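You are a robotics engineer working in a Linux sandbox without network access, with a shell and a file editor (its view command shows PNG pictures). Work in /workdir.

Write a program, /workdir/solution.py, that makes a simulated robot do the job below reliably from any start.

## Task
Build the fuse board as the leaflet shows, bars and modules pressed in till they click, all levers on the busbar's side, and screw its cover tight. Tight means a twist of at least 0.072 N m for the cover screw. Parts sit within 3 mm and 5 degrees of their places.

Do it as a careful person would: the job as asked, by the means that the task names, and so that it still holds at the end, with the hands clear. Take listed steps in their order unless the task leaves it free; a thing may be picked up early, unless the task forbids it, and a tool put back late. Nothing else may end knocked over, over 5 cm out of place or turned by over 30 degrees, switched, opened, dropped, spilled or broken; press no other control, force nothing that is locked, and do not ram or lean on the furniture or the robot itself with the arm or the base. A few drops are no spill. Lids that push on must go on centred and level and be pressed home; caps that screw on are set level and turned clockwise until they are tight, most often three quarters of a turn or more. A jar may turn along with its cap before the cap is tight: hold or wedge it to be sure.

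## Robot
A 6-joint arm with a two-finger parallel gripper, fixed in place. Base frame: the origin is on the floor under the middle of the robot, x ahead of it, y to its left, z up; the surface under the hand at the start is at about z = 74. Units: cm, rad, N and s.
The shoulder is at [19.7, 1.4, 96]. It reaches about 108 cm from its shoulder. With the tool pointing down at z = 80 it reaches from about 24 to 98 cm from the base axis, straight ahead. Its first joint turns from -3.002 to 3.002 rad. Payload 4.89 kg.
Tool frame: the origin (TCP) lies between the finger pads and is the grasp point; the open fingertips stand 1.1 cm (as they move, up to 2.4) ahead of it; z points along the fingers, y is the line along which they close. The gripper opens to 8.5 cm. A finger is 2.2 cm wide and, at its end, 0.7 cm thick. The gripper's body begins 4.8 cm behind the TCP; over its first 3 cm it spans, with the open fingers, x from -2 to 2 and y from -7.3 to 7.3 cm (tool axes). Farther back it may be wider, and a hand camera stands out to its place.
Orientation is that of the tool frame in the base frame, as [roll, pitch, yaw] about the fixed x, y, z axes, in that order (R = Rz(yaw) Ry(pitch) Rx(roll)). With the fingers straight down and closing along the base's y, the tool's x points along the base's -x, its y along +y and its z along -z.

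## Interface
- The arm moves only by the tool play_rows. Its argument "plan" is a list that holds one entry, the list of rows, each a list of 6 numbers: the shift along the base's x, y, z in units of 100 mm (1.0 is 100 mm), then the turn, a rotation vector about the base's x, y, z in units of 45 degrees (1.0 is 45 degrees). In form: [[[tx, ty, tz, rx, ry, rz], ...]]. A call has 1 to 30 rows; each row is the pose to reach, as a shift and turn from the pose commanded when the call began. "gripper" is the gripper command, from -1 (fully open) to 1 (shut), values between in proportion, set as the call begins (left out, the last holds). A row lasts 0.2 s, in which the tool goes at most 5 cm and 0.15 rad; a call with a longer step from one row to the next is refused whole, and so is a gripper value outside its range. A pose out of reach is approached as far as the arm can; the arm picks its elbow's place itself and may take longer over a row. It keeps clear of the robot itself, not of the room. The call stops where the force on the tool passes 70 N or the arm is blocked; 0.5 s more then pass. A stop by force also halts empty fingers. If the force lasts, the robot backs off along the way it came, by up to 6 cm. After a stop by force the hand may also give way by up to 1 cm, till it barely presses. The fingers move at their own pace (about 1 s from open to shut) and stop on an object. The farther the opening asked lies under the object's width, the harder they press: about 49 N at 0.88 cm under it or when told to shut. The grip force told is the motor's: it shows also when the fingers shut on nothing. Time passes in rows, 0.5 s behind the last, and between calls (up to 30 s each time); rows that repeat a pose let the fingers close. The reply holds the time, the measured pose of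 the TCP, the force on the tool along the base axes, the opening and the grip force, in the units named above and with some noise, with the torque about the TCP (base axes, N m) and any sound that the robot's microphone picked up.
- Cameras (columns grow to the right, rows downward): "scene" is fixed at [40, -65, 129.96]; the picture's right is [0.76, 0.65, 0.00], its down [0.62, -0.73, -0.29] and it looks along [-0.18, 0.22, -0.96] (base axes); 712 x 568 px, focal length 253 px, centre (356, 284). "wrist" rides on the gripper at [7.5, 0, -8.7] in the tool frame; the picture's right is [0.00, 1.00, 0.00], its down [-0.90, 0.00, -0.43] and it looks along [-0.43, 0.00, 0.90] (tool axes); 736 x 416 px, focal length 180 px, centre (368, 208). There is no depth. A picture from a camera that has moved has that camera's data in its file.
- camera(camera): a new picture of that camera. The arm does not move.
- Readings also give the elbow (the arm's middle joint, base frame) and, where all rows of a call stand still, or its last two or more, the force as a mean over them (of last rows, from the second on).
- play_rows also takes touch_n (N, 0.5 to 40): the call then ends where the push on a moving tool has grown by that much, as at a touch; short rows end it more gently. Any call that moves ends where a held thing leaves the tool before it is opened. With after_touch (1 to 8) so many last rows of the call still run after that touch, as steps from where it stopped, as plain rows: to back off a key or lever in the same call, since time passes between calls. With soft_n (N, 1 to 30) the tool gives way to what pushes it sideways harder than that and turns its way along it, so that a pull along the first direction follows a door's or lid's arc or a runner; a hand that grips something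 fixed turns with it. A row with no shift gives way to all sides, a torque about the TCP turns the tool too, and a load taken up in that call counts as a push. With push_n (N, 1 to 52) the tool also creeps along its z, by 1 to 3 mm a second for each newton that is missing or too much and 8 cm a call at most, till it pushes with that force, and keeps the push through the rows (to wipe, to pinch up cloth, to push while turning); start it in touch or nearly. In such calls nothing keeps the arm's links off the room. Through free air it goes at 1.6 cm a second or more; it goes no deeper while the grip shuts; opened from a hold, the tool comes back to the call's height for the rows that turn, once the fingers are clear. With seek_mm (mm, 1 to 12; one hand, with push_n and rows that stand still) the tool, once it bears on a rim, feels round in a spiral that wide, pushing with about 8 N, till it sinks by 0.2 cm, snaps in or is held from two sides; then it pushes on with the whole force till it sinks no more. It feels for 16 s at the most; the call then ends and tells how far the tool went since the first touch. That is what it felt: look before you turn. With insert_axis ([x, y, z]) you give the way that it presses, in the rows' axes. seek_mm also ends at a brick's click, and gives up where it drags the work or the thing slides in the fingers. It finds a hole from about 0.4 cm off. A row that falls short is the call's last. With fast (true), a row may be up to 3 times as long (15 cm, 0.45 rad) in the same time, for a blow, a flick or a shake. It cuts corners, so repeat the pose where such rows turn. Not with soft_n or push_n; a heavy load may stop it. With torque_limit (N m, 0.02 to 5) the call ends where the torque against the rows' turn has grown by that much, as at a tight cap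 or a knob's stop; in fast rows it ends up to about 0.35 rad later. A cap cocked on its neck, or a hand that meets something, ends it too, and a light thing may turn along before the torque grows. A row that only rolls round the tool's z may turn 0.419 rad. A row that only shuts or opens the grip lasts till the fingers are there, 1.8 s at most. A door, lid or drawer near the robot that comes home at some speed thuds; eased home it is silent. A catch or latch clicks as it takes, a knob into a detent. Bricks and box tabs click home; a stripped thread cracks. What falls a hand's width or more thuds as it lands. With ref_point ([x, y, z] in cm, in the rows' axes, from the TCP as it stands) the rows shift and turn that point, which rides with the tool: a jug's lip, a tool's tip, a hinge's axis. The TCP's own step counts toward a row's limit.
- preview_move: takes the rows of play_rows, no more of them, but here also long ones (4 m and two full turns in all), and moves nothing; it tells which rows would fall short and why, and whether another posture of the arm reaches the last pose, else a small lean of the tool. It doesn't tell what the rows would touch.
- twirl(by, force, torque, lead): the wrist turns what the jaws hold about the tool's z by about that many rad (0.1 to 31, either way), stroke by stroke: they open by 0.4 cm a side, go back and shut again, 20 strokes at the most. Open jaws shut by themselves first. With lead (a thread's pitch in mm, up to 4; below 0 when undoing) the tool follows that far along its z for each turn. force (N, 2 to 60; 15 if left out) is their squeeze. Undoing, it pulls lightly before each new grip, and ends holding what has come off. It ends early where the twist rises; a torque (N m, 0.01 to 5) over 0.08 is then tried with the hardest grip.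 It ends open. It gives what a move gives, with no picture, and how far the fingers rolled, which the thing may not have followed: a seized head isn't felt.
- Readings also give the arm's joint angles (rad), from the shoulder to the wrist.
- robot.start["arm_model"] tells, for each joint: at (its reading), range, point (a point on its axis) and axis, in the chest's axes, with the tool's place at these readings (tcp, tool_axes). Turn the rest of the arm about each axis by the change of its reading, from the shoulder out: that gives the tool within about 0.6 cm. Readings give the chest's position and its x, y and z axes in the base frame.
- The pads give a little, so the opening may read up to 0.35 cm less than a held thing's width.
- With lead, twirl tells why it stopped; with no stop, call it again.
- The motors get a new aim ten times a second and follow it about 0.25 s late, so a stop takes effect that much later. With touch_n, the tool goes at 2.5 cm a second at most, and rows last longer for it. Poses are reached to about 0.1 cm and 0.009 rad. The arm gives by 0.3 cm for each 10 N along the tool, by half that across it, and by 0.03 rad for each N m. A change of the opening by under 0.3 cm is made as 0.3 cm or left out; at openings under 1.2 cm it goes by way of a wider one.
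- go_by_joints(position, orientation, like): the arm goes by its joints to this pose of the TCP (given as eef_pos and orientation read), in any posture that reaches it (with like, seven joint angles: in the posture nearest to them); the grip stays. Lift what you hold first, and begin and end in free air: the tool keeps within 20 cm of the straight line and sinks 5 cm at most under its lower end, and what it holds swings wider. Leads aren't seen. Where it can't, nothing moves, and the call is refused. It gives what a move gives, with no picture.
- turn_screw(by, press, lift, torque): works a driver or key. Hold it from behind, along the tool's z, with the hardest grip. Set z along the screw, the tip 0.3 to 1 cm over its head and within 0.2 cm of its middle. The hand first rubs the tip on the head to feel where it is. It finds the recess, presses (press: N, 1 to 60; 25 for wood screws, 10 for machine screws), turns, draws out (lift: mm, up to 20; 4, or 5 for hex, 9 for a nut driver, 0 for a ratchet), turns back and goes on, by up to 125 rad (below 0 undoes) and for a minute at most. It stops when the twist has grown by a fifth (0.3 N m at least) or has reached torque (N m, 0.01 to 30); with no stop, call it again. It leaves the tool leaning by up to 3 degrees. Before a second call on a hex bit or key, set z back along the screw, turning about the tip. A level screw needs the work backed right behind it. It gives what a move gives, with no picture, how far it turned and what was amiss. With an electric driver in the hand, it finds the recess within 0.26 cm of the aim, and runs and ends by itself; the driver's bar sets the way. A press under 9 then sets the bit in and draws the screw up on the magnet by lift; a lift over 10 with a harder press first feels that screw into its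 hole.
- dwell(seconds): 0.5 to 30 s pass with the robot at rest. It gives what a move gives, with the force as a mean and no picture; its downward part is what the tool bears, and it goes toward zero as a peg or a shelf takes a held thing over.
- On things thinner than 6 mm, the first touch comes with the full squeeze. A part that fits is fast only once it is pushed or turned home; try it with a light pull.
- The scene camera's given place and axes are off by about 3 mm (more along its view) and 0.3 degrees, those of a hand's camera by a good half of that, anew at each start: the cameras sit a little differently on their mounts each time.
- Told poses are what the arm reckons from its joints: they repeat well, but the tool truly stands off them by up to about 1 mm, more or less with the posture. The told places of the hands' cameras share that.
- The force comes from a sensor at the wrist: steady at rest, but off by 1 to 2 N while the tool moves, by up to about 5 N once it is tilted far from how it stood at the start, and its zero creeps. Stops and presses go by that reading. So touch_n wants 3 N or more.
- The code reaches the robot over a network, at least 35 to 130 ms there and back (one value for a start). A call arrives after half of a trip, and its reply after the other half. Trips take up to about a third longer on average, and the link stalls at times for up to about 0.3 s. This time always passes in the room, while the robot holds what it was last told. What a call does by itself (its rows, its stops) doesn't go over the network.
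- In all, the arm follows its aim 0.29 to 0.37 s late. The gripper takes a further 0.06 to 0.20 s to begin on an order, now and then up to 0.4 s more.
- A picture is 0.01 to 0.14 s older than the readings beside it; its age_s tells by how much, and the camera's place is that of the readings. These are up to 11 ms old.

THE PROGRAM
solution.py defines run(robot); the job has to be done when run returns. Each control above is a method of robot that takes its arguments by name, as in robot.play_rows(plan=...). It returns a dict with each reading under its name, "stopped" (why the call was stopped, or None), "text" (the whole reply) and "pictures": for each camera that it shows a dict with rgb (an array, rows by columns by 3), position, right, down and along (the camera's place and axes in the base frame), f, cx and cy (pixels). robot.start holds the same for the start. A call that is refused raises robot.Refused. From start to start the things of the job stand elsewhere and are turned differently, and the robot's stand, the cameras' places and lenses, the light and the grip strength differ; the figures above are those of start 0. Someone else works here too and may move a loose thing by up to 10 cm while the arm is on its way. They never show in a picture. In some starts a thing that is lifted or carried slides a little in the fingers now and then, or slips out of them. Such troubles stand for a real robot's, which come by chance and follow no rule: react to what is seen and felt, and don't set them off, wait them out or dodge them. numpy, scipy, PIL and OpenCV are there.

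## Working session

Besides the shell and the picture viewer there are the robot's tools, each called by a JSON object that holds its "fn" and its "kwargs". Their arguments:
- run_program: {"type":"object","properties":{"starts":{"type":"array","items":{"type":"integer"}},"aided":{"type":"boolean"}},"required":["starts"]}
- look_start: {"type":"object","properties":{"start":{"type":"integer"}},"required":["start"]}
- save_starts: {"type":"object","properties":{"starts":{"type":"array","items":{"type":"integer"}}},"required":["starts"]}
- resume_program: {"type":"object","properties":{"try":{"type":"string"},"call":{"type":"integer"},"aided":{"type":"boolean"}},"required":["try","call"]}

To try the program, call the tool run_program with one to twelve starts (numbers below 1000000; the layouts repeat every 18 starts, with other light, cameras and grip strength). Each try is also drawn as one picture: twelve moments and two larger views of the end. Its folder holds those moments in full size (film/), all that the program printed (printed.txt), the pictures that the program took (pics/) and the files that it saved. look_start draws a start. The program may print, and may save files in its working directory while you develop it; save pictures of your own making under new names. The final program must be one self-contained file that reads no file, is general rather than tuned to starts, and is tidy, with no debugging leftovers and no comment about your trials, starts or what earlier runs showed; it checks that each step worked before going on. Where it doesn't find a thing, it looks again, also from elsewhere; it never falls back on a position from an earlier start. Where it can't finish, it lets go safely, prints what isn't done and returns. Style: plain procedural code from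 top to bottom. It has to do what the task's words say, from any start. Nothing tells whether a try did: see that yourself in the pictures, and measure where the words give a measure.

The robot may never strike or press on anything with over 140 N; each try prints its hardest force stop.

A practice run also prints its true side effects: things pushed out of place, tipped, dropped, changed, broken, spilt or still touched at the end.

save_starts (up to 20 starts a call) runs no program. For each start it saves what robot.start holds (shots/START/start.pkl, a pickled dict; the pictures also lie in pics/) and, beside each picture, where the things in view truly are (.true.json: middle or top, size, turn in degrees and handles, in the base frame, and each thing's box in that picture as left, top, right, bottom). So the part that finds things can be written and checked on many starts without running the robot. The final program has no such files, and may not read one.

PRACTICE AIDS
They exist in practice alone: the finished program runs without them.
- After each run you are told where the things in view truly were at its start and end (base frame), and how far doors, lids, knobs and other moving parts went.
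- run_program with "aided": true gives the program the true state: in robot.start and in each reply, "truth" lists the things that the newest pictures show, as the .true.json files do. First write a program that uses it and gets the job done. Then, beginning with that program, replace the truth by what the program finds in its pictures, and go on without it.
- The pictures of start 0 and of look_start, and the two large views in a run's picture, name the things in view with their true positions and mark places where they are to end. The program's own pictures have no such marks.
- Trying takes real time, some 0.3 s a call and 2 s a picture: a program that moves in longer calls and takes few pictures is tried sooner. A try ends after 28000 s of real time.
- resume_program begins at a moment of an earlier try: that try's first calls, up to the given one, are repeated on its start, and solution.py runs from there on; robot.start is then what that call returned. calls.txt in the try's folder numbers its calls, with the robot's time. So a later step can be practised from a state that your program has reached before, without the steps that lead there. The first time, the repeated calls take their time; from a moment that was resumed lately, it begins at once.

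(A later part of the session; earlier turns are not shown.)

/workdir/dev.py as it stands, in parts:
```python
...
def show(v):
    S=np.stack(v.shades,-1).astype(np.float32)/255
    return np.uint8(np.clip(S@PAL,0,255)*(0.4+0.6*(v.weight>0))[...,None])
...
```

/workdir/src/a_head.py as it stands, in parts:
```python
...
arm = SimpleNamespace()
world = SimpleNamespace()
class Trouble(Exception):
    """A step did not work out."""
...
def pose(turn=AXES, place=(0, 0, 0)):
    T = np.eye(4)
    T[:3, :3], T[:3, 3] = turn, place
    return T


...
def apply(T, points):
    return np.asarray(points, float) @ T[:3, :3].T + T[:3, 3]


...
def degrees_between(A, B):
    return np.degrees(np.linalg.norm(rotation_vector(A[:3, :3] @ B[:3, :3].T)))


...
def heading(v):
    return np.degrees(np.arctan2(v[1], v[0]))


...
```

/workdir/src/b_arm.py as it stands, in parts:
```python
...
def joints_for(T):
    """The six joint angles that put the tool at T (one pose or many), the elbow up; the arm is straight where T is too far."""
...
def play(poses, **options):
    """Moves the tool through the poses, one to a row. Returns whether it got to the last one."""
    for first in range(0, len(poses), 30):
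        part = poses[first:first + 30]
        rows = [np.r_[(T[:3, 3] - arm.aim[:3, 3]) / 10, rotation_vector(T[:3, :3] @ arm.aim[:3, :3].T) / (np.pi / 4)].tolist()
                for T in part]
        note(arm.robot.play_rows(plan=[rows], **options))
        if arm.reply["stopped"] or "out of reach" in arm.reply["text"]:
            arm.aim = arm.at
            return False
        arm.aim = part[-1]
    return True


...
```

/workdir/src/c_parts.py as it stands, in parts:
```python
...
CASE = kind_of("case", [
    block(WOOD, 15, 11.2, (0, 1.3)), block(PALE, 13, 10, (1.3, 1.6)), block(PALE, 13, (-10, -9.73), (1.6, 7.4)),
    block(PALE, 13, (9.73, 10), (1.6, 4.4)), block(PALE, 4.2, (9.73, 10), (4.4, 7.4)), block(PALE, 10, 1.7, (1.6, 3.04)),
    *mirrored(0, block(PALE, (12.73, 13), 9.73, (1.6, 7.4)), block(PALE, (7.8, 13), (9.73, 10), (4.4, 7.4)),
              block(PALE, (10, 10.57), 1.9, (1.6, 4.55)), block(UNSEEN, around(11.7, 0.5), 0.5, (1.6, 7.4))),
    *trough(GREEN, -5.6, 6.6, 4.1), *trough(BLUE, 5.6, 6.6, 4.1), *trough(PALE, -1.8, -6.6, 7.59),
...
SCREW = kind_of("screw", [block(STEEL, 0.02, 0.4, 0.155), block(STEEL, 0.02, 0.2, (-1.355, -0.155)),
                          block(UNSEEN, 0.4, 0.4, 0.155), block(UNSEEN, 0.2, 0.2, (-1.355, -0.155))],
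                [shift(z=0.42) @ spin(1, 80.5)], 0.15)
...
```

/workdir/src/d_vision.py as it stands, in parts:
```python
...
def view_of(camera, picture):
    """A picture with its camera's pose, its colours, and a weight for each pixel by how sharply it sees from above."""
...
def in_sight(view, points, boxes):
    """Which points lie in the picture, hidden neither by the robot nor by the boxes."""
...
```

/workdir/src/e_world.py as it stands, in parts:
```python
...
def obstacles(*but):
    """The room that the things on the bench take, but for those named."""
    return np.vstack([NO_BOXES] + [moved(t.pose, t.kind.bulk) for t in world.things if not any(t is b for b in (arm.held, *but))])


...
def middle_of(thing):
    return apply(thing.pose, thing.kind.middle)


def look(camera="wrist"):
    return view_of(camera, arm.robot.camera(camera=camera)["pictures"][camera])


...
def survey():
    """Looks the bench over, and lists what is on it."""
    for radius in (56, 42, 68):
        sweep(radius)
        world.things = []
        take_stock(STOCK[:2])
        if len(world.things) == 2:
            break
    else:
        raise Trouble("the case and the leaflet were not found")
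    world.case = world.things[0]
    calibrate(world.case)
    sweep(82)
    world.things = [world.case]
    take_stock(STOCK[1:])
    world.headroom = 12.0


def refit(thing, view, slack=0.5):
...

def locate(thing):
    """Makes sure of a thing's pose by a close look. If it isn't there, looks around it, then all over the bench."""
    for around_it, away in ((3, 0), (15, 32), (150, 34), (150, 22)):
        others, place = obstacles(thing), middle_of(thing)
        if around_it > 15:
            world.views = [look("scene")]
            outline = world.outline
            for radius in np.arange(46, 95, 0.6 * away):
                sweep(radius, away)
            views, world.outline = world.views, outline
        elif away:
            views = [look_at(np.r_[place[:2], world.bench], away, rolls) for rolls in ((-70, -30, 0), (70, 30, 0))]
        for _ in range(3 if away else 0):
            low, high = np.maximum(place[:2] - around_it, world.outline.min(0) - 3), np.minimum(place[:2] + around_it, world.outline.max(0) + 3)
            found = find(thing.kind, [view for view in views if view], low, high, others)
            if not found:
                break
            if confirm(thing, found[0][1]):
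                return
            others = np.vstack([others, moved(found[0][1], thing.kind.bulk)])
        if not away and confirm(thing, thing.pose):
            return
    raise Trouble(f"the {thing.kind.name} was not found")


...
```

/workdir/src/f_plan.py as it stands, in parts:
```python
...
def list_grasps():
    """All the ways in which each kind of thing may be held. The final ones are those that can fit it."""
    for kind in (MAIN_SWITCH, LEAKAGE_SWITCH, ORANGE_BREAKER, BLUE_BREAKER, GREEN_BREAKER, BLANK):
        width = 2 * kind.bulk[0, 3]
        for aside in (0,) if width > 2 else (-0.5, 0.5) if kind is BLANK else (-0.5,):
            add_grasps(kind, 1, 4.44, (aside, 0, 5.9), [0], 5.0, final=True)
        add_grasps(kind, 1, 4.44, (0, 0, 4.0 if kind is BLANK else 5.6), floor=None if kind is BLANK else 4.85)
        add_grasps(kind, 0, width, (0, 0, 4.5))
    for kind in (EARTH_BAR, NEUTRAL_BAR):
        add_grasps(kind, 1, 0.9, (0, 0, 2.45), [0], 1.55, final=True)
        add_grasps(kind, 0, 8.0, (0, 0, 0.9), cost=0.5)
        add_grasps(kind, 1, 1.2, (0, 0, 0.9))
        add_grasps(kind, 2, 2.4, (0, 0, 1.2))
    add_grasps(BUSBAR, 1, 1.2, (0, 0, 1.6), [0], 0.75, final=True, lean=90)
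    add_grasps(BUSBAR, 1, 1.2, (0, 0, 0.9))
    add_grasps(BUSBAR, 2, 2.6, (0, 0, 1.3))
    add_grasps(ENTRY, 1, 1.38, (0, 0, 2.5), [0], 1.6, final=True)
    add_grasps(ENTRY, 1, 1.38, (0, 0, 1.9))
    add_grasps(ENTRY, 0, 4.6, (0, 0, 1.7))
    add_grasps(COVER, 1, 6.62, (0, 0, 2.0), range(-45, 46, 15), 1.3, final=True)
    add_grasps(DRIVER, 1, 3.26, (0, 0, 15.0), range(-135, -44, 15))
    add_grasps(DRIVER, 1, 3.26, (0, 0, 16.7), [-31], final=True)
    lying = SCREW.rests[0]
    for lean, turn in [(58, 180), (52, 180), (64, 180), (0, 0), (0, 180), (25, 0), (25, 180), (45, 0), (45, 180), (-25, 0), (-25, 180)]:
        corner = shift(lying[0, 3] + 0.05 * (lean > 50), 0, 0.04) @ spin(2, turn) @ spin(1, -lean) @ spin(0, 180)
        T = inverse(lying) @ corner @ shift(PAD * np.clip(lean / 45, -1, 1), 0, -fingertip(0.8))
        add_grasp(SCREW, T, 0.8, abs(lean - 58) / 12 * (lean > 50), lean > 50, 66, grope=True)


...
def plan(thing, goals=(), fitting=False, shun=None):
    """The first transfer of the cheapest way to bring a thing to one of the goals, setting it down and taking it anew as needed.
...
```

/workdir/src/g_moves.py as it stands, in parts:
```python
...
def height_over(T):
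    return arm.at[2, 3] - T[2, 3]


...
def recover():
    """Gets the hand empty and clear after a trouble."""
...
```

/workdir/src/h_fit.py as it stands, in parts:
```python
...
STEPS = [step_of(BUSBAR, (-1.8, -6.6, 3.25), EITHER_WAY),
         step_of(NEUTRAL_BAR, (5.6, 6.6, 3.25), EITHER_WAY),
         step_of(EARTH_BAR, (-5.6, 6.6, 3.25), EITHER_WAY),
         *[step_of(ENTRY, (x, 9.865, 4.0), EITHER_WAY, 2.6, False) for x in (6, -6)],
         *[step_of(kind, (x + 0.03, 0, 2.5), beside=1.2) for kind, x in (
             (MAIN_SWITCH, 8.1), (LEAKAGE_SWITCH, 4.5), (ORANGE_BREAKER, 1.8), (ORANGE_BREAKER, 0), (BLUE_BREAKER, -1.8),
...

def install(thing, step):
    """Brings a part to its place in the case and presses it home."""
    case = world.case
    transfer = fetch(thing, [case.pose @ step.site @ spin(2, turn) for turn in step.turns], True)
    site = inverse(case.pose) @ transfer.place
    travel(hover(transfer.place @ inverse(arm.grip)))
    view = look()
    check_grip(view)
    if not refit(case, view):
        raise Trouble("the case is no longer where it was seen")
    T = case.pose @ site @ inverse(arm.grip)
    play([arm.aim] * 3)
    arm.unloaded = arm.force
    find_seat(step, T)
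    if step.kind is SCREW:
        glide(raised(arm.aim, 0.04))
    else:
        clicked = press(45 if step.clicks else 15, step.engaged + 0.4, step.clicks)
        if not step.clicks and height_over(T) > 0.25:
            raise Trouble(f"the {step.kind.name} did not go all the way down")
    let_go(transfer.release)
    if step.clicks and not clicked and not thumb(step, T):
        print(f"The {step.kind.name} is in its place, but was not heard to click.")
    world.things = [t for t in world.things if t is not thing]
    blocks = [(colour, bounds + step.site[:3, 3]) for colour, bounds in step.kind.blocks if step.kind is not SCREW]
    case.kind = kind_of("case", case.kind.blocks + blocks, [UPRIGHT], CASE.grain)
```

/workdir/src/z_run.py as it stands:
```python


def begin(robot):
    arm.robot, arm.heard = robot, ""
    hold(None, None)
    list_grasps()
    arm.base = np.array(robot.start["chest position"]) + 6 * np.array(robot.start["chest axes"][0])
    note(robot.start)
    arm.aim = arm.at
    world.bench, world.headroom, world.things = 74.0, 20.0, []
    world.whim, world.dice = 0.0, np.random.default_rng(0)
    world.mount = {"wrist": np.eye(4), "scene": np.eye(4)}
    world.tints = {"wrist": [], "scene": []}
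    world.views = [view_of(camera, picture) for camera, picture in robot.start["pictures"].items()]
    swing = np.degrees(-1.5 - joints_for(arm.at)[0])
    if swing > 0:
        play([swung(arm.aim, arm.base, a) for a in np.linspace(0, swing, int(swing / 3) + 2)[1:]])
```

```bash
cd /workdir && python - <<'E'
s=open('src/f_plan.py').read()
s=s.replace("[(58, 180), (52, 180), (64, 180), (0, 0), (0, 180), (25, 0), (25, 180), (45, 0), (45, 180), (-25, 0), (-25, 180)]","[(58, 180), (52, 180), (64, 180)] + [(lean, turn) for lean in (0, 30, -30, 45) for turn in (0, 180)]")
s=s.replace("PAD * np.clip(lean / 45, -1, 1)","PAD * np.sign(lean)")
open('src/f_plan.py','w').write(s)
s=open('src/b_arm.py').read()
s=s.replace('''        note(arm.robot.play_rows(plan=[rows], **options))
''','''        try:
            note(arm.robot.play_rows(plan=[rows], **options))
        except arm.robot.Refused as refusal:
            raise Trouble(f"a move was refused: {refusal}")
''')
open('src/b_arm.py','w').write(s)
s=open('src/e_world.py').read()
s=s.replace('''    return view_of(camera, arm.robot.camera(camera=camera)["pictures"][camera])
''','''    world.view = view_of(camera, arm.robot.camera(camera=camera)["pictures"][camera])
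    return world.view
''')
s=s.replace('''    world.headroom = 12.0
''','''    world.headroom = 12.0
    find_again([thing for thing in world.things if thing.score < 0.3 and thing.kind.grasps])
''')
s+='''

def find_again(things):
    """Locates each of the things. One that can't be found now is looked for again when it is needed."""
    for thing in things:
        try:
            locate(thing)
        except Trouble:
            world.things = [t for t in world.things if t is not thing]


def gone_near(place):
    """The things near a place that the last view shows to have left the spot where they were."""
    gone = []
    for thing in world.things:
        kind, others = thing.kind, obstacles(thing)
        if kind.grasps and kind is not SCREW and np.linalg.norm(middle_of(thing) - place) < 18 + kind.radius:
            if in_sight(world.view, apply(thing.pose, kind.points), others).mean() > 0.75:
                gone += [thing] * bool(fit(kind, thing.pose, [world.view], others)[1] < 0.22)
    return gone


def thing_of(kind):
    """The nearest loose thing of a kind. If none is known, looks for one all over the bench."""
    known = [thing for thing in world.things if thing.kind is kind]
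    if known:
        return min(known, key=lambda thing: np.linalg.norm(middle_of(thing) - arm.base))
    thing = SimpleNamespace(kind=kind, pose=world.case.pose)
    locate(thing, 2)
    world.things.append(thing)
    return thing
'''
s=s.replace('''def locate(thing):
    """Makes sure of a thing's pose by a close look. If it isn't there, looks around it, then all over the bench."""
    for around_it, away in ((3, 0), (15, 32), (150, 34), (150, 22)):''','''def locate(thing, skip=0):
    """Makes sure of a thing's pose by a close look. If it isn't there, looks around it, then all over the bench."""
    for around_it, away in ((3, 0), (15, 32), (150, 34), (150, 22))[skip:]:''')
open('src/e_world.py','w').write(s)
s=open('src/g_moves.py').read()
s=s.replace('''        locate(thing)
        transfer = plan(thing, goals, fitting)
''','''        locate(thing)
        find_again(gone_near(middle_of(thing)))
        transfer = plan(thing, goals, fitting)
''')
open('src/g_moves.py','w').write(s)
s=open('src/h_fit.py').read()
s=s.replace('''def install(thing, step):
    """Brings a part to its place in the case and presses it home."""
    case = world.case
''','''def install(step):
    """Brings a part to its place in the case and presses it home."""
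    case, thing = world.case, thing_of(step.kind)
    if world.whim:
        locate(case)
''')
open('src/h_fit.py','w').write(s)
s=open('src/z_run.py').read()
s+='''

def persist(job, *details):
    """Does a job, trying again in a slightly different way after each trouble."""
    for attempt in range(7):
        world.whim = 0.3 * attempt
        try:
            return job(*details)
        except Trouble as trouble:
            print(f"Trouble: {trouble}.")
            recover()
    raise Trouble("it failed too often")


def run(robot):
    begin(robot)
    jobs = [("finding the parts", survey)] + [(f"fitting the {step.kind.name}", install, step) for step in STEPS]
    for done, (_, job, *details) in enumerate(jobs):
        try:
            persist(job, *details)
        except Trouble:
            print("Not done: " + ", ".join(name for name, *_ in jobs[done:]) + ".")
            return
    print("The fuse board is built and its cover is screwed tight.")
'''
open('src/z_run.py','w').write(s)
E
cat > exp/trace.py <<'E'


import pickle, time, traceback, sys
LOG = SimpleNamespace(n=0, truth=None, calls=0, file=open('log.txt','w'), t0=time.time(), depth=0)
def log(*a): print(f"{LOG.calls:4d} {'  '*LOG.depth}", *a, file=LOG.file, flush=True)
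def fmt(T): return f"{T[:3,3].round(2)} yaw {heading(T[:3,0]):.1f} up {T[2,:3].round(2)}"
def state(name):
    pickle.dump(dict(things=[(t.kind.name,t.pose,getattr(t,'score',1)) for t in world.things],outline=getattr(world,'outline',None),mount=world.mount['wrist'],tints=world.tints,bench=world.bench,
        base=arm.base,calls=LOG.calls,blocks=world.case.kind.blocks if hasattr(world,'case') else None),open(name,'wb'))
def look(camera="wrist"):
    r = arm.robot.camera(camera=camera); p = r["pictures"][camera]; LOG.n += 1; LOG.calls += 1; LOG.truth = r.get('truth')
    d = {k: v for k, v in p.items() if k != 'rgb'}
    d.update(png=cv2.imencode('.png', p['rgb'])[1], cam=camera, at=arm.at, opening=arm.opening, load=arm.load, mount=world.mount['wrist'], truth=r.get('truth'),
             tints=world.tints, things=[(t.kind.name, t.pose) for t in world.things], held=arm.held and (arm.held.kind.name, arm.grip))
    pickle.dump(d, open(f'view_{LOG.n:03d}.pkl', 'wb'))
    world.view = view_of(camera, p)
    return world.view
def err(kind,T):
    if not LOG.truth: return ''
    c=apply(T,kind.middle if kind.name!='case' else CASE.middle); m=[q for q in LOG.truth if kind.name in q['name'] and (kind.name!='cover' or 'screw' not in q['name'])]
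    if not m: return ''
    q=min(m,key=lambda q:np.linalg.norm(c-q['centre'])); return f"err {(c-q['centre']).round(2)} tyaw {q.get('yaw')} tilt {q.get('tilt')}"
_note=note
def note(reply):
    LOG.calls+=1; _note(reply)
    extra=[l for l in reply['text'].split('\n') if l.startswith('heard')]
    if getattr(LOG,'verbose',0) or extra or (reply.get('stopped') and 'touch' not in reply['stopped']): log('   .',arm.at[:3,3].round(2),'F',arm.force,'w',arm.opening,reply.get('stopped'),extra)
def traced(name,show):
    f=globals()[name]
    def g(*a,**k):
        LOG.depth+=1
        try: r=f(*a,**k)
        except Trouble as e: LOG.depth-=1; log(name,'TROUBLE',e); raise
        LOG.depth-=1; s=show(r,*a,**k)
        if s: log(name,s)
        return r
    globals()[name]=g
_find=find
def find(kind,*a):
    r=_find(kind,*a); log('find',kind.name,[(round(s,2),T[:3,3].round(1).tolist()) for s,T in r]); return r
_fit=fit
def fit(*a,**k):
    r=_fit(*a,**k); LOG.share=round(float(r[1]),2); LOG.shares=getattr(LOG,'shares',[])[-30:]+[LOG.share]; return r
traced('confirm',lambda r,t,T: f"{t.kind.name} {r} view {LOG.n} {fmt(t.pose)} {err(t.kind,t.pose)}")
_refit=refit
def refit(t,v,*a):
    T=t.pose; r=_refit(t,v,*a); log('refit',t.kind.name,r,LOG.share,'view',LOG.n,'moved',(t.pose-T)[:2,3].round(2),round(degrees_between(t.pose,T),1),err(t.kind,t.pose)); return r
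_check_grip=check_grip
def check_grip(v):
    g=arm.grip; _check_grip(v); log('grip',LOG.shares[-3:],'view',LOG.n,'changed',(apply(arm.grip,arm.held.kind.middle)-apply(g,arm.held.kind.middle)).round(2),round(degrees_between(arm.grip,g),1),err(arm.held.kind,arm.at@arm.grip))
_gone_near=gone_near
def gone_near(p):
    LOG.shares=[]; r=_gone_near(p); log('neighbours',LOG.shares,[t.kind.name for t in r]); return r
def tfmt(r): return r and f"last {r.last} w {r.grasp.width} back {(-r.grasp.pose[:3,2]).round(2)} open {r.opening:.1f}/{r.release:.1f} to {fmt(r.place)} q {joints_for(r.place@r.grasp.pose).round(1)}"
traced('plan',lambda r,t,*a,**k: f"{t.kind.name} {tfmt(r)}")
traced('pick',lambda r,t,g,o: f"{t.kind.name} w {arm.opening} grip {arm.reply['grip_force']}")
traced('put',lambda r,*a,**k: "done")
_feel=feel
def feel(T,*a):
    r=_feel(T,*a)
    if r: log('  touch',round(height_over(T),2),'over aim; z',round(arm.at[2,3]-world.bench,2),'F',arm.force)
    return r
traced('find_seat',lambda r,s,T: f"{s.kind.name} h {height_over(T):.2f} off {(world.case.pose[:3,:2].T@(arm.at-T)[:3,3]).round(2)}")
traced('press',lambda r,*a: f"{r} z {arm.at[2,3]-world.bench:.2f}")
traced('thumb',lambda r,*a: f"{r}")
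traced('recover',lambda r: "done")
def after(r,*a):
    state(f'state_{LOG.calls-1:04d}.pkl'); return f"DONE {a[0].kind.name if a and hasattr(a[0],'kind') else ''} t {arm.reply['t']:.0f} real {time.time()-LOG.t0:.0f} cpu {time.process_time():.0f}"
traced('install',after); traced('survey',after)
E
cat > exp/r1.py <<'E'
def run(robot):
    begin(robot); pickle.dump(robot.start,open('start.pkl','wb')); t=time.time()
    survey(); print('survey',LOG.n,round(time.time()-t),'s; robot',arm.reply['t'],'bench',world.bench,world.mount['wrist'][:3,3].round(2))
    state('world.pkl')
    tr=robot.start['truth']; bad=[]
    for q in tr:
        e=min([np.linalg.norm(middle_of(t)-q['centre']) for t in world.things if t.kind.name in q['name']]+[99])
        if e>.25: bad.append((q['name'],round(e,1)))
    print(len(world.things),bad)
E
./build.sh exp/trace.py exp/r1.py; cd /tmp && python -c "import sys; sys.path.insert(0,'/workdir'); import solution"
```

```text
(no output)
```

{"fn": "run_program", "kwargs": {"starts": [42,43,44,45,46,47,48,49,50,51,52,53], "aided": true}}

```text
start 42: the program ran to its end; ended at 93 s after 39 calls; force stops 0; side effects: none; picture: runs/025_start42/film.png
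truly, at the start (base frame, cm): fuse board case middle [55.9, -52.0, 77.7], turned -141.0 degrees; cable entry middle [50.9, -30.0, 75.7], turned 73.0 degrees; cable entry middle [60.7, -28.5, 75.7], turned 101.0 degrees; fuse board cover middle [88.1, -27.5, 75.3], turned 157.0 degrees; earth bar middle [29.2, -51.8, 74.6], turned -15.0 degrees; neutral bar middle [16.6, -67.0, 74.6], turned 179.0 degrees; busbar middle [40.4, -42.2, 74.6], turned -118.0 degrees; main switch middle [34.4, -60.5, 77.9], turned -133.0 degrees; earth leakage switch middle [17.3, -86.0, 75.8], turned 4.0 degrees; orange lever breaker middle [20.7, -58.5, 77.9], turned -162.0 degrees; orange lever breaker middle [47.3, -70.3, 77.9], turned -131.0 degrees; blue lever breaker middle [29.7, -65.2, 77.9], turned -126.0 degrees; blue lever breaker middle [40.9, -79.0, 77.9], turned -136.0 degrees; green lever breaker middle [39.5, -88.7, 77.9], turned -140.0 degrees; green lever breaker middle [27.6, -78.6, 77.9], turned -126.0 degrees; blanking module middle [55.3, -19.7, 74.9], turned 117.0 degrees
truly, at the end (base frame, cm): fuse board case middle [55.9, -52.0, 77.7], turned -141.0 degrees; cable entry middle [50.9, -30.0, 75.7], turned 73.0 degrees; cable entry middle [60.7, -28.5, 75.7], turned 101.0 degrees; fuse board cover middle [88.1, -27.5, 75.3], turned 157.0 degrees; earth bar middle [29.2, -51.8, 74.6], turned -15.0 degrees; neutral bar middle [16.6, -67.0, 74.6], turned 179.0 degrees; busbar middle [40.4, -42.2, 74.6], turned -118.0 degrees; main switch middle [34.4, -60.5, 77.9], turned -133.0 degrees; earth leakage switch middle [17.3, -86.0, 75.8], turned 4.0 degrees; orange lever breaker middle [20.7, -58.5, 77.9], turned -162.0 degrees; orange lever breaker middle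 [47.3, -70.3, 77.9], turned -131.0 degrees; blue lever breaker middle [29.7, -65.2, 77.9], turned -126.0 degrees; blue lever breaker middle [40.9, -79.0, 77.9], turned -136.0 degrees; green lever breaker middle [39.5, -88.7, 77.9], turned -140.0 degrees; green lever breaker middle [27.6, -78.6, 77.9], turned -126.0 degrees; blanking module middle [55.3, -19.7, 74.9], turned 117.0 degrees
survey 17 205 s; robot 92.9 bench 74.0 [-0.11  0.17 -0.08]
21 []

start 43: the program ran to its end; ended at 408 s after 189 calls; force stops 0; side effects: none; picture: runs/025_start43/film.png
truly, at the start (base frame, cm): fuse board case middle [57.8, -34.9, 77.7], turned -143.0 degrees; cable entry middle [63.7, -8.5, 75.7], turned -113.0 degrees; cable entry middle [50.7, -13.2, 75.7], turned 140.0 degrees; fuse board cover middle [89.2, -7.9, 75.3], turned 38.0 degrees; earth bar middle [27.3, -44.6, 74.6], turned -48.0 degrees; neutral bar middle [13.1, -54.6, 74.6], turned -170.0 degrees; busbar middle [40.2, -24.6, 74.6], turned 50.0 degrees; main switch middle [32.5, -39.8, 77.9], turned -148.0 degrees; earth leakage switch middle [23.8, -71.1, 75.8], turned 88.0 degrees; orange lever breaker middle [27.4, -57.4, 77.9], turned -133.0 degrees; orange lever breaker middle [42.0, -47.5, 77.9], turned -117.0 degrees; blue lever breaker middle [37.3, -49.9, 77.9], turned -127.0 degrees; blue lever breaker middle [49.5, -67.6, 77.9], turned -148.0 degrees; green lever breaker middle [34.8, -67.6, 77.9], turned -103.0 degrees; green lever breaker middle [36.0, -59.4, 77.9], turned -145.0 degrees; blanking module middle [56.5, -5.5, 74.9], turned -2.0 degrees
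truly, at the end (base frame, cm): fuse board case middle [57.8, -34.9, 77.7], turned -143.0 degrees; cable entry middle [63.7, -8.5, 75.7], turned -113.0 degrees; cable entry middle [50.7, -13.2, 75.7], turned 140.0 degrees; fuse board cover middle [89.2, -7.9, 75.3], turned 38.0 degrees; earth bar middle [27.3, -44.6, 74.6], turned -48.0 degrees; neutral bar middle [13.1, -54.6, 74.6], turned -170.0 degrees; busbar middle [40.2, -24.6, 74.6], turned 50.0 degrees; main switch middle [32.5, -39.8, 77.9], turned -148.0 degrees; earth leakage switch middle [23.8, -71.1, 75.8], turned 88.0 degrees; orange lever breaker middle [27.4, -57.4, 77.9], turned -133.0 degrees; orange lever breaker middle [42.0, -47.5, 77.9], turned -117.0 degrees; blue lever breaker middle [37.3, -49.9, 77.9], turned -127.0 degrees; blue lever breaker middle [49.5, -67.6, 77.9], turned -148.0 degrees; green lever breaker middle [34.8, -67.6, 77.9], turned -103.0 degrees; green lever breaker middle [36.0, -59.4, 77.9], turned -145.0 degrees; blanking module middle [56.5, -5.5, 74.9], turned -2.0 degrees
survey 91 384 s; robot 407.5 bench 74.0 [ 0.06 -0.04  0.12]
21 []

start 44: the program ran to its end; ended at 403 s after 181 calls; force stops 0; side effects: none; picture: runs/025_start44/film.png
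truly, at the start (base frame, cm): fuse board case middle [57.7, -45.4, 77.7], turned -138.0 degrees; cable entry middle [65.3, -19.1, 75.7], turned -123.0 degrees; cable entry middle [69.1, -9.2, 75.7], turned -122.0 degrees; fuse board cover middle [95.1, -20.3, 75.3], turned 125.0 degrees; earth bar middle [21.2, -56.7, 74.6], turned -76.0 degrees; neutral bar middle [36.5, -39.9, 74.6], turned 137.0 degrees; busbar middle [46.7, -34.0, 75.3], turned -124.0 degrees; main switch middle [29.5, -49.5, 75.8], turned -110.0 degrees; earth leakage switch middle [19.7, -71.0, 75.8], turned -130.0 degrees; orange lever breaker middle [28.0, -67.4, 77.9], turned -153.0 degrees; orange lever breaker middle [42.3, -57.2, 77.9], turned -132.0 degrees; blue lever breaker middle [41.5, -66.1, 77.9], turned -135.0 degrees; blue lever breaker middle [43.2, -83.7, 77.9], turned -131.0 degrees; green lever breaker middle [41.9, -74.5, 77.9], turned -157.0 degrees; green lever breaker middle [30.8, -63.1, 77.9], turned -135.0 degrees; blanking module middle [81.5, -32.2, 74.9], turned -31.0 degrees
truly, at the end (base frame, cm): fuse board case middle [57.7, -45.4, 77.7], turned -138.0 degrees; cable entry middle [65.3, -19.1, 75.7], turned -123.0 degrees; cable entry middle [69.1, -9.2, 75.7], turned -122.0 degrees; fuse board cover middle [95.1, -20.3, 75.3], turned 125.0 degrees; earth bar middle [21.2, -56.7, 74.6], turned -76.0 degrees; neutral bar middle [36.5, -39.9, 74.6], turned 137.0 degrees; busbar middle [46.7, -34.0, 75.3], turned -124.0 degrees; main switch middle [29.5, -49.5, 75.8], turned -110.0 degrees; earth leakage switch middle [19.7, -71.0, 75.8], turned -130.0 degrees; orange lever breaker middle [28.0, -67.4, 77.9], turned -153.0 degrees; orange lever breaker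 middle [42.3, -57.2, 77.9], turned -132.0 degrees; blue lever breaker middle [41.5, -66.1, 77.9], turned -135.0 degrees; blue lever breaker middle [43.2, -83.7, 77.9], turned -131.0 degrees; green lever breaker middle [41.9, -74.5, 77.9], turned -157.0 degrees; green lever breaker middle [30.8, -63.1, 77.9], turned -135.0 degrees; blanking module middle [81.5, -32.2, 74.9], turned -31.0 degrees
survey 87 378 s; robot 402.8 bench 74.0 [0.19 0.01 0.15]
20 []

start 45: the program ran to its end; ended at 127 s after 41 calls; force stops 0; side effects: none; picture: runs/025_start45/film.png
truly, at the start (base frame, cm): fuse board case middle [63.3, -44.7, 77.7], turned -138.0 degrees; cable entry middle [60.2, -26.4, 75.7], turned -112.0 degrees; cable entry middle [52.8, -23.9, 75.7], turned 43.0 degrees; fuse board cover middle [85.0, -21.8, 75.3], turned -129.0 degrees; earth bar middle [28.8, -47.6, 74.6], turned -24.0 degrees; neutral bar middle [40.1, -93.4, 74.6], turned 98.0 degrees; busbar middle [42.0, -38.0, 74.6], turned 86.0 degrees; main switch middle [14.8, -68.1, 75.8], turned 15.0 degrees; earth leakage switch middle [20.0, -55.0, 75.8], turned 124.0 degrees; orange lever breaker middle [29.3, -65.6, 77.9], turned -135.0 degrees; orange lever breaker middle [50.4, -61.0, 77.9], turned -139.0 degrees; blue lever breaker middle [35.2, -57.3, 77.9], turned -120.0 degrees; blue lever breaker middle [28.2, -70.9, 77.9], turned -129.0 degrees; green lever breaker middle [38.6, -73.1, 77.9], turned -114.0 degrees; green lever breaker middle [32.4, -61.8, 77.9], turned -137.0 degrees; blanking module middle [62.9, -7.2, 74.9], turned 98.0 degrees
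truly, at the end (base frame, cm): fuse board case middle [63.3, -44.7, 77.7], turned -138.0 degrees; cable entry middle [60.2, -26.4, 75.7], turned -112.0 degrees; cable entry middle [52.8, -23.9, 75.7], turned 43.0 degrees; fuse board cover middle [85.0, -21.8, 75.3], turned -129.0 degrees; earth bar middle [28.8, -47.6, 74.6], turned -24.0 degrees; neutral bar middle [40.1, -93.4, 74.6], turned 98.0 degrees; busbar middle [42.0, -38.0, 74.6], turned 86.0 degrees; main switch middle [14.8, -68.1, 75.8], turned 15.0 degrees; earth leakage switch middle [20.0, -55.0, 75.8], turned 124.0 degrees; orange lever breaker middle [29.3, -65.6, 77.9], turned -135.0 degrees; orange lever breaker middle [50.4, -61.0, 77.9], turned -139.0 degrees; blue lever breaker middle [35.2, -57.3, 77.9], turned -120.0 degrees; blue lever breaker middle [28.2, -70.9, 77.9], turned -129.0 degrees; green lever breaker middle [38.6, -73.1, 77.9], turned -114.0 degrees; green lever breaker middle [32.4, -61.8, 77.9], turned -137.0 degrees; blanking module middle [62.9, -7.2, 74.9], turned 98.0 degrees
survey 18 215 s; robot 126.9 bench 74.0 [-0.06  0.05 -0.09]
21 []

start 46: the program ran to its end; ended at 231 s after 95 calls; force stops 0; side effects: none; picture: runs/025_start46/film.png
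truly, at the start (base frame, cm): fuse board case middle [60.8, -51.4, 77.7], turned -135.0 degrees; cable entry middle [47.9, -38.5, 75.7], turned 27.0 degrees; cable entry middle [62.3, -21.9, 75.7], turned -119.0 degrees; fuse board cover middle [88.6, -28.7, 75.3], turned -149.0 degrees; earth bar middle [32.5, -57.8, 74.6], turned -44.0 degrees; neutral bar middle [17.4, -80.5, 74.6], turned 101.0 degrees; busbar middle [40.0, -37.0, 74.6], turned 46.0 degrees; main switch middle [41.9, -62.4, 77.9], turned -147.0 degrees; earth leakage switch middle [49.4, -84.5, 75.8], turned 163.0 degrees; orange lever breaker middle [27.3, -75.7, 77.9], turned -143.0 degrees; orange lever breaker middle [49.8, -70.4, 77.9], turned -125.0 degrees; blue lever breaker middle [38.0, -66.8, 77.9], turned -140.0 degrees; blue lever breaker middle [27.5, -82.0, 77.9], turned -137.0 degrees; green lever breaker middle [42.1, -86.4, 77.9], turned -130.0 degrees; green lever breaker middle [28.3, -68.9, 77.9], turned -111.0 degrees; blanking module middle [56.4, -30.9, 74.9], turned -118.0 degrees
truly, at the end (base frame, cm): fuse board case middle [60.8, -51.4, 77.7], turned -135.0 degrees; cable entry middle [47.9, -38.5, 75.7], turned 27.0 degrees; cable entry middle [62.3, -21.9, 75.7], turned -119.0 degrees; fuse board cover middle [88.6, -28.7, 75.3], turned -149.0 degrees; earth bar middle [32.5, -57.8, 74.6], turned -44.0 degrees; neutral bar middle [17.4, -80.5, 74.6], turned 101.0 degrees; busbar middle [40.0, -37.0, 74.6], turned 46.0 degrees; main switch middle [41.9, -62.4, 77.9], turned -147.0 degrees; earth leakage switch middle [49.4, -84.5, 75.8], turned 163.0 degrees; orange lever breaker middle [27.3, -75.7, 77.9], turned -143.0 degrees; orange lever breaker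 middle [49.8, -70.4, 77.9], turned -125.0 degrees; blue lever breaker middle [38.0, -66.8, 77.9], turned -140.0 degrees; blue lever breaker middle [27.5, -82.0, 77.9], turned -137.0 degrees; green lever breaker middle [42.1, -86.4, 77.9], turned -130.0 degrees; green lever breaker middle [28.3, -68.9, 77.9], turned -111.0 degrees; blanking module middle [56.4, -30.9, 74.9], turned -118.0 degrees
survey 46 274 s; robot 230.7 bench 74.0 [-0.19  0.03 -0.43]
21 []

start 47: the program ran to its end; ended at 470 s after 222 calls; force stops 0; side effects: none; picture: runs/025_start47/film.png
truly, at the start (base frame, cm): fuse board case middle [63.4, -35.5, 77.7], turned -135.0 degrees; cable entry middle [44.9, -30.2, 75.7], turned 119.0 degrees; cable entry middle [94.0, 8.0, 75.7], turned -126.0 degrees; fuse board cover middle [93.4, -17.3, 75.3], turned -143.0 degrees; earth bar middle [40.4, -38.5, 74.6], turned 127.0 degrees; neutral bar middle [33.8, -82.2, 74.6], turned 63.0 degrees; busbar middle [48.4, -49.5, 74.6], turned -63.0 degrees; main switch middle [23.6, -55.5, 75.8], turned -49.0 degrees; earth leakage switch middle [66.8, -57.2, 75.8], turned 117.0 degrees; orange lever breaker middle [34.1, -63.8, 77.9], turned -139.0 degrees; orange lever breaker middle [48.2, -61.2, 77.9], turned -107.0 degrees; blue lever breaker middle [37.6, -50.8, 77.9], turned -118.0 degrees; blue lever breaker middle [41.7, -73.9, 77.9], turned -136.0 degrees; green lever breaker middle [45.1, -68.8, 77.9], turned -157.0 degrees; green lever breaker middle [37.0, -57.9, 77.9], turned -137.0 degrees; blanking module middle [59.8, -15.9, 74.9], turned -124.0 degrees
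truly, at the end (base frame, cm): fuse board case middle [63.4, -35.5, 77.7], turned -135.0 degrees; cable entry middle [44.9, -30.2, 75.7], turned 119.0 degrees; fuse board cover middle [93.4, -17.3, 75.3], turned -143.0 degrees; earth bar middle [40.4, -38.5, 74.6], turned 127.0 degrees; neutral bar middle [33.8, -82.2, 74.6], turned 63.0 degrees; busbar middle [48.4, -49.5, 74.6], turned -63.0 degrees; main switch middle [23.6, -55.5, 75.8], turned -49.0 degrees; earth leakage switch middle [66.8, -57.2, 75.8], turned 117.0 degrees; orange lever breaker middle [34.1, -63.8, 77.9], turned -139.0 degrees; orange lever breaker middle [48.2, -61.2, 77.9], turned -107.0 degrees; blue lever breaker middle [37.6, -50.8, 77.9], turned -118.0 degrees; blue lever breaker middle [41.7, -73.9, 77.9], turned -136.0 degrees; green lever breaker middle [45.1, -68.8, 77.9], turned -157.0 degrees; green lever breaker middle [37.0, -57.9, 77.9], turned -137.0 degrees; blanking module middle [59.8, -15.9, 74.9], turned -124.0 degrees; cover screw middle [71.3, -5.9, 74.3], turned 165.0 degrees
survey 108 423 s; robot 469.6 bench 74.0 [0.04 0.07 0.38]
21 []

start 48: the program ran to its end; ended at 137 s after 46 calls; force stops 0; side effects: none; picture: runs/025_start48/film.png
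truly, at the start (base frame, cm): fuse board case middle [65.4, -51.3, 77.7], turned 50.0 degrees; cable entry middle [35.5, -46.2, 75.7], turned -178.0 degrees; cable entry middle [64.9, -17.6, 75.7], turned 93.0 degrees; fuse board cover middle [89.6, -27.0, 75.3], turned 134.0 degrees; earth bar middle [22.2, -65.5, 74.6], turned -109.0 degrees; neutral bar middle [44.6, -92.0, 74.6], turned 159.0 degrees; busbar middle [49.5, -42.3, 74.6], turned -143.0 degrees; main switch middle [20.4, -79.7, 75.8], turned 45.0 degrees; earth leakage switch middle [29.3, -55.3, 75.8], turned -172.0 degrees; orange lever breaker middle [29.0, -73.4, 77.9], turned -126.0 degrees; orange lever breaker middle [55.5, -70.9, 77.9], turned -129.0 degrees; blue lever breaker middle [44.0, -70.1, 77.9], turned -147.0 degrees; blue lever breaker middle [50.9, -81.5, 77.9], turned -166.0 degrees; green lever breaker middle [39.6, -80.6, 77.9], turned -138.0 degrees; green lever breaker middle [31.5, -70.3, 77.9], turned -135.0 degrees; blanking module middle [59.3, -26.5, 74.9], turned 139.0 degrees
truly, at the end (base frame, cm): fuse board case middle [65.4, -51.3, 77.7], turned 50.0 degrees; cable entry middle [35.5, -46.2, 75.7], turned -178.0 degrees; cable entry middle [64.9, -17.6, 75.7], turned 93.0 degrees; fuse board cover middle [89.6, -27.0, 75.3], turned 134.0 degrees; earth bar middle [22.2, -65.5, 74.6], turned -109.0 degrees; neutral bar middle [44.6, -92.0, 74.6], turned 159.0 degrees; busbar middle [49.5, -42.3, 74.6], turned -143.0 degrees; main switch middle [20.4, -79.7, 75.8], turned 45.0 degrees; earth leakage switch middle [29.3, -55.3, 75.8], turned -172.0 degrees; orange lever breaker middle [29.0, -73.4, 77.9], turned -126.0 degrees; orange lever breaker middle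 [55.5, -70.9, 77.9], turned -129.0 degrees; blue lever breaker middle [44.0, -70.1, 77.9], turned -147.0 degrees; blue lever breaker middle [50.9, -81.5, 77.9], turned -166.0 degrees; green lever breaker middle [39.6, -80.6, 77.9], turned -138.0 degrees; green lever breaker middle [31.5, -70.3, 77.9], turned -135.0 degrees; blanking module middle [59.3, -26.5, 74.9], turned 139.0 degrees
survey 21 218 s; robot 137.1 bench 74.0 [ 0.   -0.01  0.09]
21 []

start 49: the program ran to its end; ended at 131 s after 41 calls; force stops 0; side effects: none; picture: runs/025_start49/film.png
truly, at the start (base frame, cm): fuse board case middle [73.0, -11.0, 77.7], turned -42.0 degrees; cable entry middle [44.5, -16.7, 75.7], turned -26.0 degrees; cable entry middle [48.5, -10.6, 75.7], turned 22.0 degrees; fuse board cover middle [108.6, 9.0, 75.3], turned -140.0 degrees; earth bar middle [63.3, -28.1, 74.6], turned -11.0 degrees; neutral bar middle [32.1, -46.4, 74.6], turned -105.0 degrees; busbar middle [37.8, -13.7, 74.6], turned 43.0 degrees; main switch middle [53.7, -21.9, 75.8], turned 60.0 degrees; earth leakage switch middle [67.2, -56.8, 75.8], turned -113.0 degrees; orange lever breaker middle [31.7, -29.1, 77.9], turned -136.0 degrees; orange lever breaker middle [56.0, -35.3, 77.9], turned -157.0 degrees; blue lever breaker middle [41.2, -23.0, 77.9], turned -153.0 degrees; blue lever breaker middle [48.9, -45.5, 77.9], turned -136.0 degrees; green lever breaker middle [54.1, -41.2, 77.9], turned -129.0 degrees; green lever breaker middle [42.2, -34.8, 77.9], turned -144.0 degrees; blanking module middle [74.4, 14.1, 74.9], turned 50.0 degrees
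truly, at the end (base frame, cm): fuse board case middle [73.0, -11.0, 77.7], turned -42.0 degrees; cable entry middle [44.5, -16.7, 75.7], turned -26.0 degrees; cable entry middle [48.5, -10.6, 75.7], turned 22.0 degrees; fuse board cover middle [108.6, 9.0, 75.3], turned -140.0 degrees; earth bar middle [63.3, -28.1, 74.6], turned -11.0 degrees; neutral bar middle [32.1, -46.4, 74.6], turned -105.0 degrees; busbar middle [37.8, -13.7, 74.6], turned 43.0 degrees; main switch middle [53.7, -21.9, 75.8], turned 60.0 degrees; earth leakage switch middle [67.2, -56.8, 75.8], turned -113.0 degrees; orange lever breaker middle [31.7, -29.1, 77.9], turned -136.0 degrees; orange lever breaker middle [56.0, -35.3, 77.9], turned -157.0 degrees; blue lever breaker middle [41.2, -23.0, 77.9], turned -153.0 degrees; blue lever breaker middle [48.9, -45.5, 77.9], turned -136.0 degrees; green lever breaker middle [54.1, -41.2, 77.9], turned -129.0 degrees; green lever breaker middle [42.2, -34.8, 77.9], turned -144.0 degrees; blanking module middle [74.4, 14.1, 74.9], turned 50.0 degrees
survey 18 216 s; robot 130.7 bench 74.0 [-0.13  0.02 -0.07]
21 []

start 50: the program ran to its end; ended at 411 s after 172 calls; force stops 0; side effects: none; picture: runs/025_start50/film.png
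truly, at the start (base frame, cm): fuse board case middle [65.4, -34.1, 77.7], turned 135.0 degrees; cable entry middle [35.1, -32.8, 75.7], turned 60.0 degrees; cable entry middle [61.3, -7.1, 75.7], turned -155.0 degrees; fuse board cover middle [87.6, -13.4, 75.3], turned -127.0 degrees; earth bar middle [50.0, -54.0, 74.6], turned -44.0 degrees; neutral bar middle [20.4, -68.5, 74.6], turned -151.0 degrees; busbar middle [41.8, -41.8, 74.6], turned 154.0 degrees; main switch middle [49.9, -69.5, 75.8], turned -52.0 degrees; earth leakage switch middle [28.0, -75.4, 75.8], turned -92.0 degrees; orange lever breaker middle [22.1, -48.8, 77.9], turned -114.0 degrees; orange lever breaker middle [56.8, -49.6, 77.9], turned -144.0 degrees; blue lever breaker middle [42.5, -53.3, 77.9], turned -147.0 degrees; blue lever breaker middle [43.4, -77.4, 77.9], turned -170.0 degrees; green lever breaker middle [39.2, -65.2, 77.9], turned -134.0 degrees; green lever breaker middle [32.3, -47.2, 77.9], turned -116.0 degrees; blanking module middle [55.1, -12.4, 77.5], turned -154.0 degrees
truly, at the end (base frame, cm): fuse board case middle [65.4, -34.1, 77.7], turned 135.0 degrees; cable entry middle [35.1, -32.8, 75.7], turned 60.0 degrees; cable entry middle [61.3, -7.1, 75.7], turned -155.0 degrees; fuse board cover middle [87.6, -13.4, 75.3], turned -127.0 degrees; earth bar middle [50.0, -54.0, 74.6], turned -44.0 degrees; neutral bar middle [20.4, -68.5, 74.6], turned -151.0 degrees; busbar middle [41.8, -41.8, 74.6], turned 154.0 degrees; main switch middle [49.9, -69.5, 75.8], turned -52.0 degrees; earth leakage switch middle [28.0, -75.4, 75.8], turned -92.0 degrees; orange lever breaker middle [22.1, -48.8, 77.9], turned -114.0 degrees; orange lever breaker middle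 [56.8, -49.6, 77.9], turned -144.0 degrees; blue lever breaker middle [42.5, -53.3, 77.9], turned -147.0 degrees; blue lever breaker middle [43.4, -77.4, 77.9], turned -170.0 degrees; green lever breaker middle [39.2, -65.2, 77.9], turned -134.0 degrees; green lever breaker middle [32.3, -47.2, 77.9], turned -116.0 degrees; blanking module middle [55.1, -12.4, 77.5], turned -154.0 degrees
survey 82 385 s; robot 410.9 bench 74.0 [ 0.04 -0.04  0.22]
21 []

start 51: the program ran to its end; ended at 150 s after 51 calls; force stops 0; side effects: none; picture: runs/025_start51/film.png
truly, at the start (base frame, cm): fuse board case middle [58.9, -32.7, 77.7], turned -133.0 degrees; cable entry middle [66.1, -0.4, 75.7], turned 133.0 degrees; cable entry middle [61.8, -2.8, 75.7], turned 10.0 degrees; fuse board cover middle [84.4, -18.0, 75.3], turned -43.0 degrees; earth bar middle [17.8, -58.3, 74.6], turned 47.0 degrees; neutral bar middle [19.6, -71.7, 74.6], turned -46.0 degrees; busbar middle [30.5, -39.5, 74.6], turned 51.0 degrees; main switch middle [42.3, -46.6, 75.8], turned -43.0 degrees; earth leakage switch middle [53.9, -70.6, 75.8], turned -149.0 degrees; orange lever breaker middle [28.7, -61.7, 77.9], turned -164.0 degrees; orange lever breaker middle [43.4, -58.7, 77.9], turned -147.0 degrees; blue lever breaker middle [36.1, -51.6, 77.9], turned -135.0 degrees; blue lever breaker middle [39.7, -75.4, 77.9], turned -116.0 degrees; green lever breaker middle [38.9, -61.9, 77.9], turned -120.0 degrees; green lever breaker middle [24.7, -52.1, 77.9], turned -171.0 degrees; blanking module middle [58.1, -8.7, 74.9], turned -95.0 degrees
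truly, at the end (base frame, cm): fuse board case middle [58.9, -32.7, 77.7], turned -133.0 degrees; cable entry middle [66.1, -0.4, 75.7], turned 133.0 degrees; cable entry middle [61.8, -2.8, 75.7], turned 10.0 degrees; fuse board cover middle [84.4, -18.0, 75.3], turned -43.0 degrees; earth bar middle [17.8, -58.3, 74.6], turned 47.0 degrees; neutral bar middle [19.6, -71.7, 74.6], turned -46.0 degrees; busbar middle [30.5, -39.5, 74.6], turned 51.0 degrees; main switch middle [42.3, -46.6, 75.8], turned -43.0 degrees; earth leakage switch middle [53.9, -70.6, 75.8], turned -149.0 degrees; orange lever breaker middle [28.7, -61.7, 77.9], turned -164.0 degrees; blue lever breaker middle [39.7, -75.4, 77.9], turned -116.0 degrees; green lever breaker middle [38.9, -61.9, 77.9], turned -120.0 degrees; green lever breaker middle [24.7, -52.1, 77.9], turned -171.0 degrees; blanking module middle [58.1, -8.7, 74.9], turned -95.0 degrees; steam plate middle [71.4, -111.0, 90.0], turned 45.0 degrees; fuse board leaflet middle [90.9, -51.1, 87.3], turned -138.0 degrees
survey 23 240 s; robot 149.5 bench 74.0 [-0.07  0.    0.19]
21 []

start 52: the program ran to its end; ended at 179 s after 63 calls; force stops 0; side effects: none; picture: runs/025_start52/film.png
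truly, at the start (base frame, cm): fuse board case middle [53.5, -42.9, 77.7], turned 37.0 degrees; cable entry middle [29.2, -35.3, 75.7], turned 2.0 degrees; cable entry middle [61.7, -6.9, 75.7], turned -47.0 degrees; fuse board cover middle [81.0, -21.5, 75.3], turned -129.0 degrees; earth bar middle [14.4, -54.1, 74.6], turned 21.0 degrees; neutral bar middle [25.6, -48.8, 74.6], turned -24.0 degrees; busbar middle [37.2, -35.1, 74.6], turned 48.0 degrees; main switch middle [17.2, -77.6, 75.8], turned 81.0 degrees; earth leakage switch middle [45.0, -80.8, 75.8], turned -61.0 degrees; orange lever breaker middle [11.6, -63.1, 77.9], turned -123.0 degrees; orange lever breaker middle [36.4, -58.2, 77.9], turned -154.0 degrees; blue lever breaker middle [29.8, -62.0, 77.9], turned -140.0 degrees; blue lever breaker middle [31.9, -81.1, 77.9], turned -159.0 degrees; green lever breaker middle [41.7, -69.0, 77.9], turned -149.0 degrees; green lever breaker middle [26.8, -68.7, 77.9], turned -113.0 degrees; blanking module middle [56.7, -10.2, 74.9], turned -9.0 degrees
truly, at the end (base frame, cm): fuse board case middle [53.5, -42.9, 77.7], turned 37.0 degrees; cable entry middle [29.2, -35.3, 75.7], turned 2.0 degrees; cable entry middle [61.7, -6.9, 75.7], turned -47.0 degrees; fuse board cover middle [81.0, -21.5, 75.3], turned -129.0 degrees; earth bar middle [14.4, -54.1, 74.6], turned 21.0 degrees; neutral bar middle [25.6, -48.8, 74.6], turned -24.0 degrees; busbar middle [37.2, -35.1, 74.6], turned 48.0 degrees; main switch middle [17.2, -77.6, 75.8], turned 81.0 degrees; earth leakage switch middle [45.0, -80.8, 75.8], turned -61.0 degrees; orange lever breaker middle [11.6, -63.1, 77.9], turned -123.0 degrees; orange lever breaker middle [36.4, -58.2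, 77.9], turned -154.0 degrees; blue lever breaker middle [29.8, -62.0, 77.9], turned -140.0 degrees; blue lever breaker middle [31.9, -81.1, 77.9], turned -159.0 degrees; green lever breaker middle [41.7, -69.0, 77.9], turned -149.0 degrees; green lever breaker middle [26.8, -68.7, 77.9], turned -113.0 degrees; blanking module middle [56.7, -10.2, 74.9], turned -9.0 degrees
survey 28 266 s; robot 179.3 bench 74.0 [-0.06 -0.09 -0.31]
21 [('cable entry', np.float64(0.5)), ('busbar', np.float64(0.3))]

start 53: the program ran to its end; ended at 146 s after 48 calls; force stops 0; side effects: none; picture: runs/025_start53/film.png
truly, at the start (base frame, cm): fuse board case middle [46.8, -48.1, 77.7], turned -129.0 degrees; cable entry middle [32.3, -32.2, 75.7], turned -46.0 degrees; cable entry middle [56.6, -11.4, 75.7], turned 126.0 degrees; fuse board cover middle [78.1, -24.9, 75.3], turned 44.0 degrees; earth bar middle [3.5, -64.3, 74.6], turned 54.0 degrees; neutral bar middle [18.9, -90.4, 74.6], turned -31.0 degrees; busbar middle [31.9, -40.8, 74.6], turned -135.0 degrees; main switch middle [31.4, -71.2, 75.8], turned -134.0 degrees; earth leakage switch middle [13.1, -57.4, 75.8], turned -160.0 degrees; orange lever breaker middle [15.7, -76.7, 77.9], turned -146.0 degrees; orange lever breaker middle [34.0, -63.1, 77.9], turned -150.0 degrees; blue lever breaker middle [23.5, -62.8, 77.9], turned -141.0 degrees; blue lever breaker middle [21.8, -76.6, 77.9], turned -138.0 degrees; green lever breaker middle [33.7, -84.3, 77.9], turned -106.0 degrees; green lever breaker middle [24.1, -56.4, 77.9], turned -124.0 degrees; blanking module middle [51.4, -22.0, 74.9], turned -143.0 degrees
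truly, at the end (base frame, cm): fuse board case middle [46.8, -48.1, 77.7], turned -129.0 degrees; cable entry middle [32.3, -32.2, 75.7], turned -46.0 degrees; cable entry middle [56.6, -11.4, 75.7], turned 126.0 degrees; fuse board cover middle [78.1, -24.9, 75.3], turned 44.0 degrees; earth bar middle [3.5, -64.3, 74.6], turned 54.0 degrees; neutral bar middle [18.9, -90.4, 74.6], turned -31.0 degrees; busbar middle [31.9, -40.8, 74.6], turned -135.0 degrees; main switch middle [31.4, -71.2, 75.8], turned -134.0 degrees; earth leakage switch middle [13.1, -57.4, 75.8], turned -160.0 degrees; orange lever breaker middle [15.7, -76.7, 77.9], turned -146.0 degrees; orange lever breaker middle [34.0, -63.1, 77.9], turned -150.0 degrees; blue lever breaker middle [23.5, -62.8, 77.9], turned -141.0 degrees; blue lever breaker middle [21.8, -76.6, 77.9], turned -138.0 degrees; green lever breaker middle [33.7, -84.3, 77.9], turned -106.0 degrees; green lever breaker middle [24.1, -56.4, 77.9], turned -124.0 degrees; blanking module middle [51.4, -22.0, 74.9], turned -143.0 degrees
survey 21 241 s; robot 146.1 bench 74.0 [ 0.01 -0.16  0.28]
21 [('cable entry', np.float64(0.3))]
```

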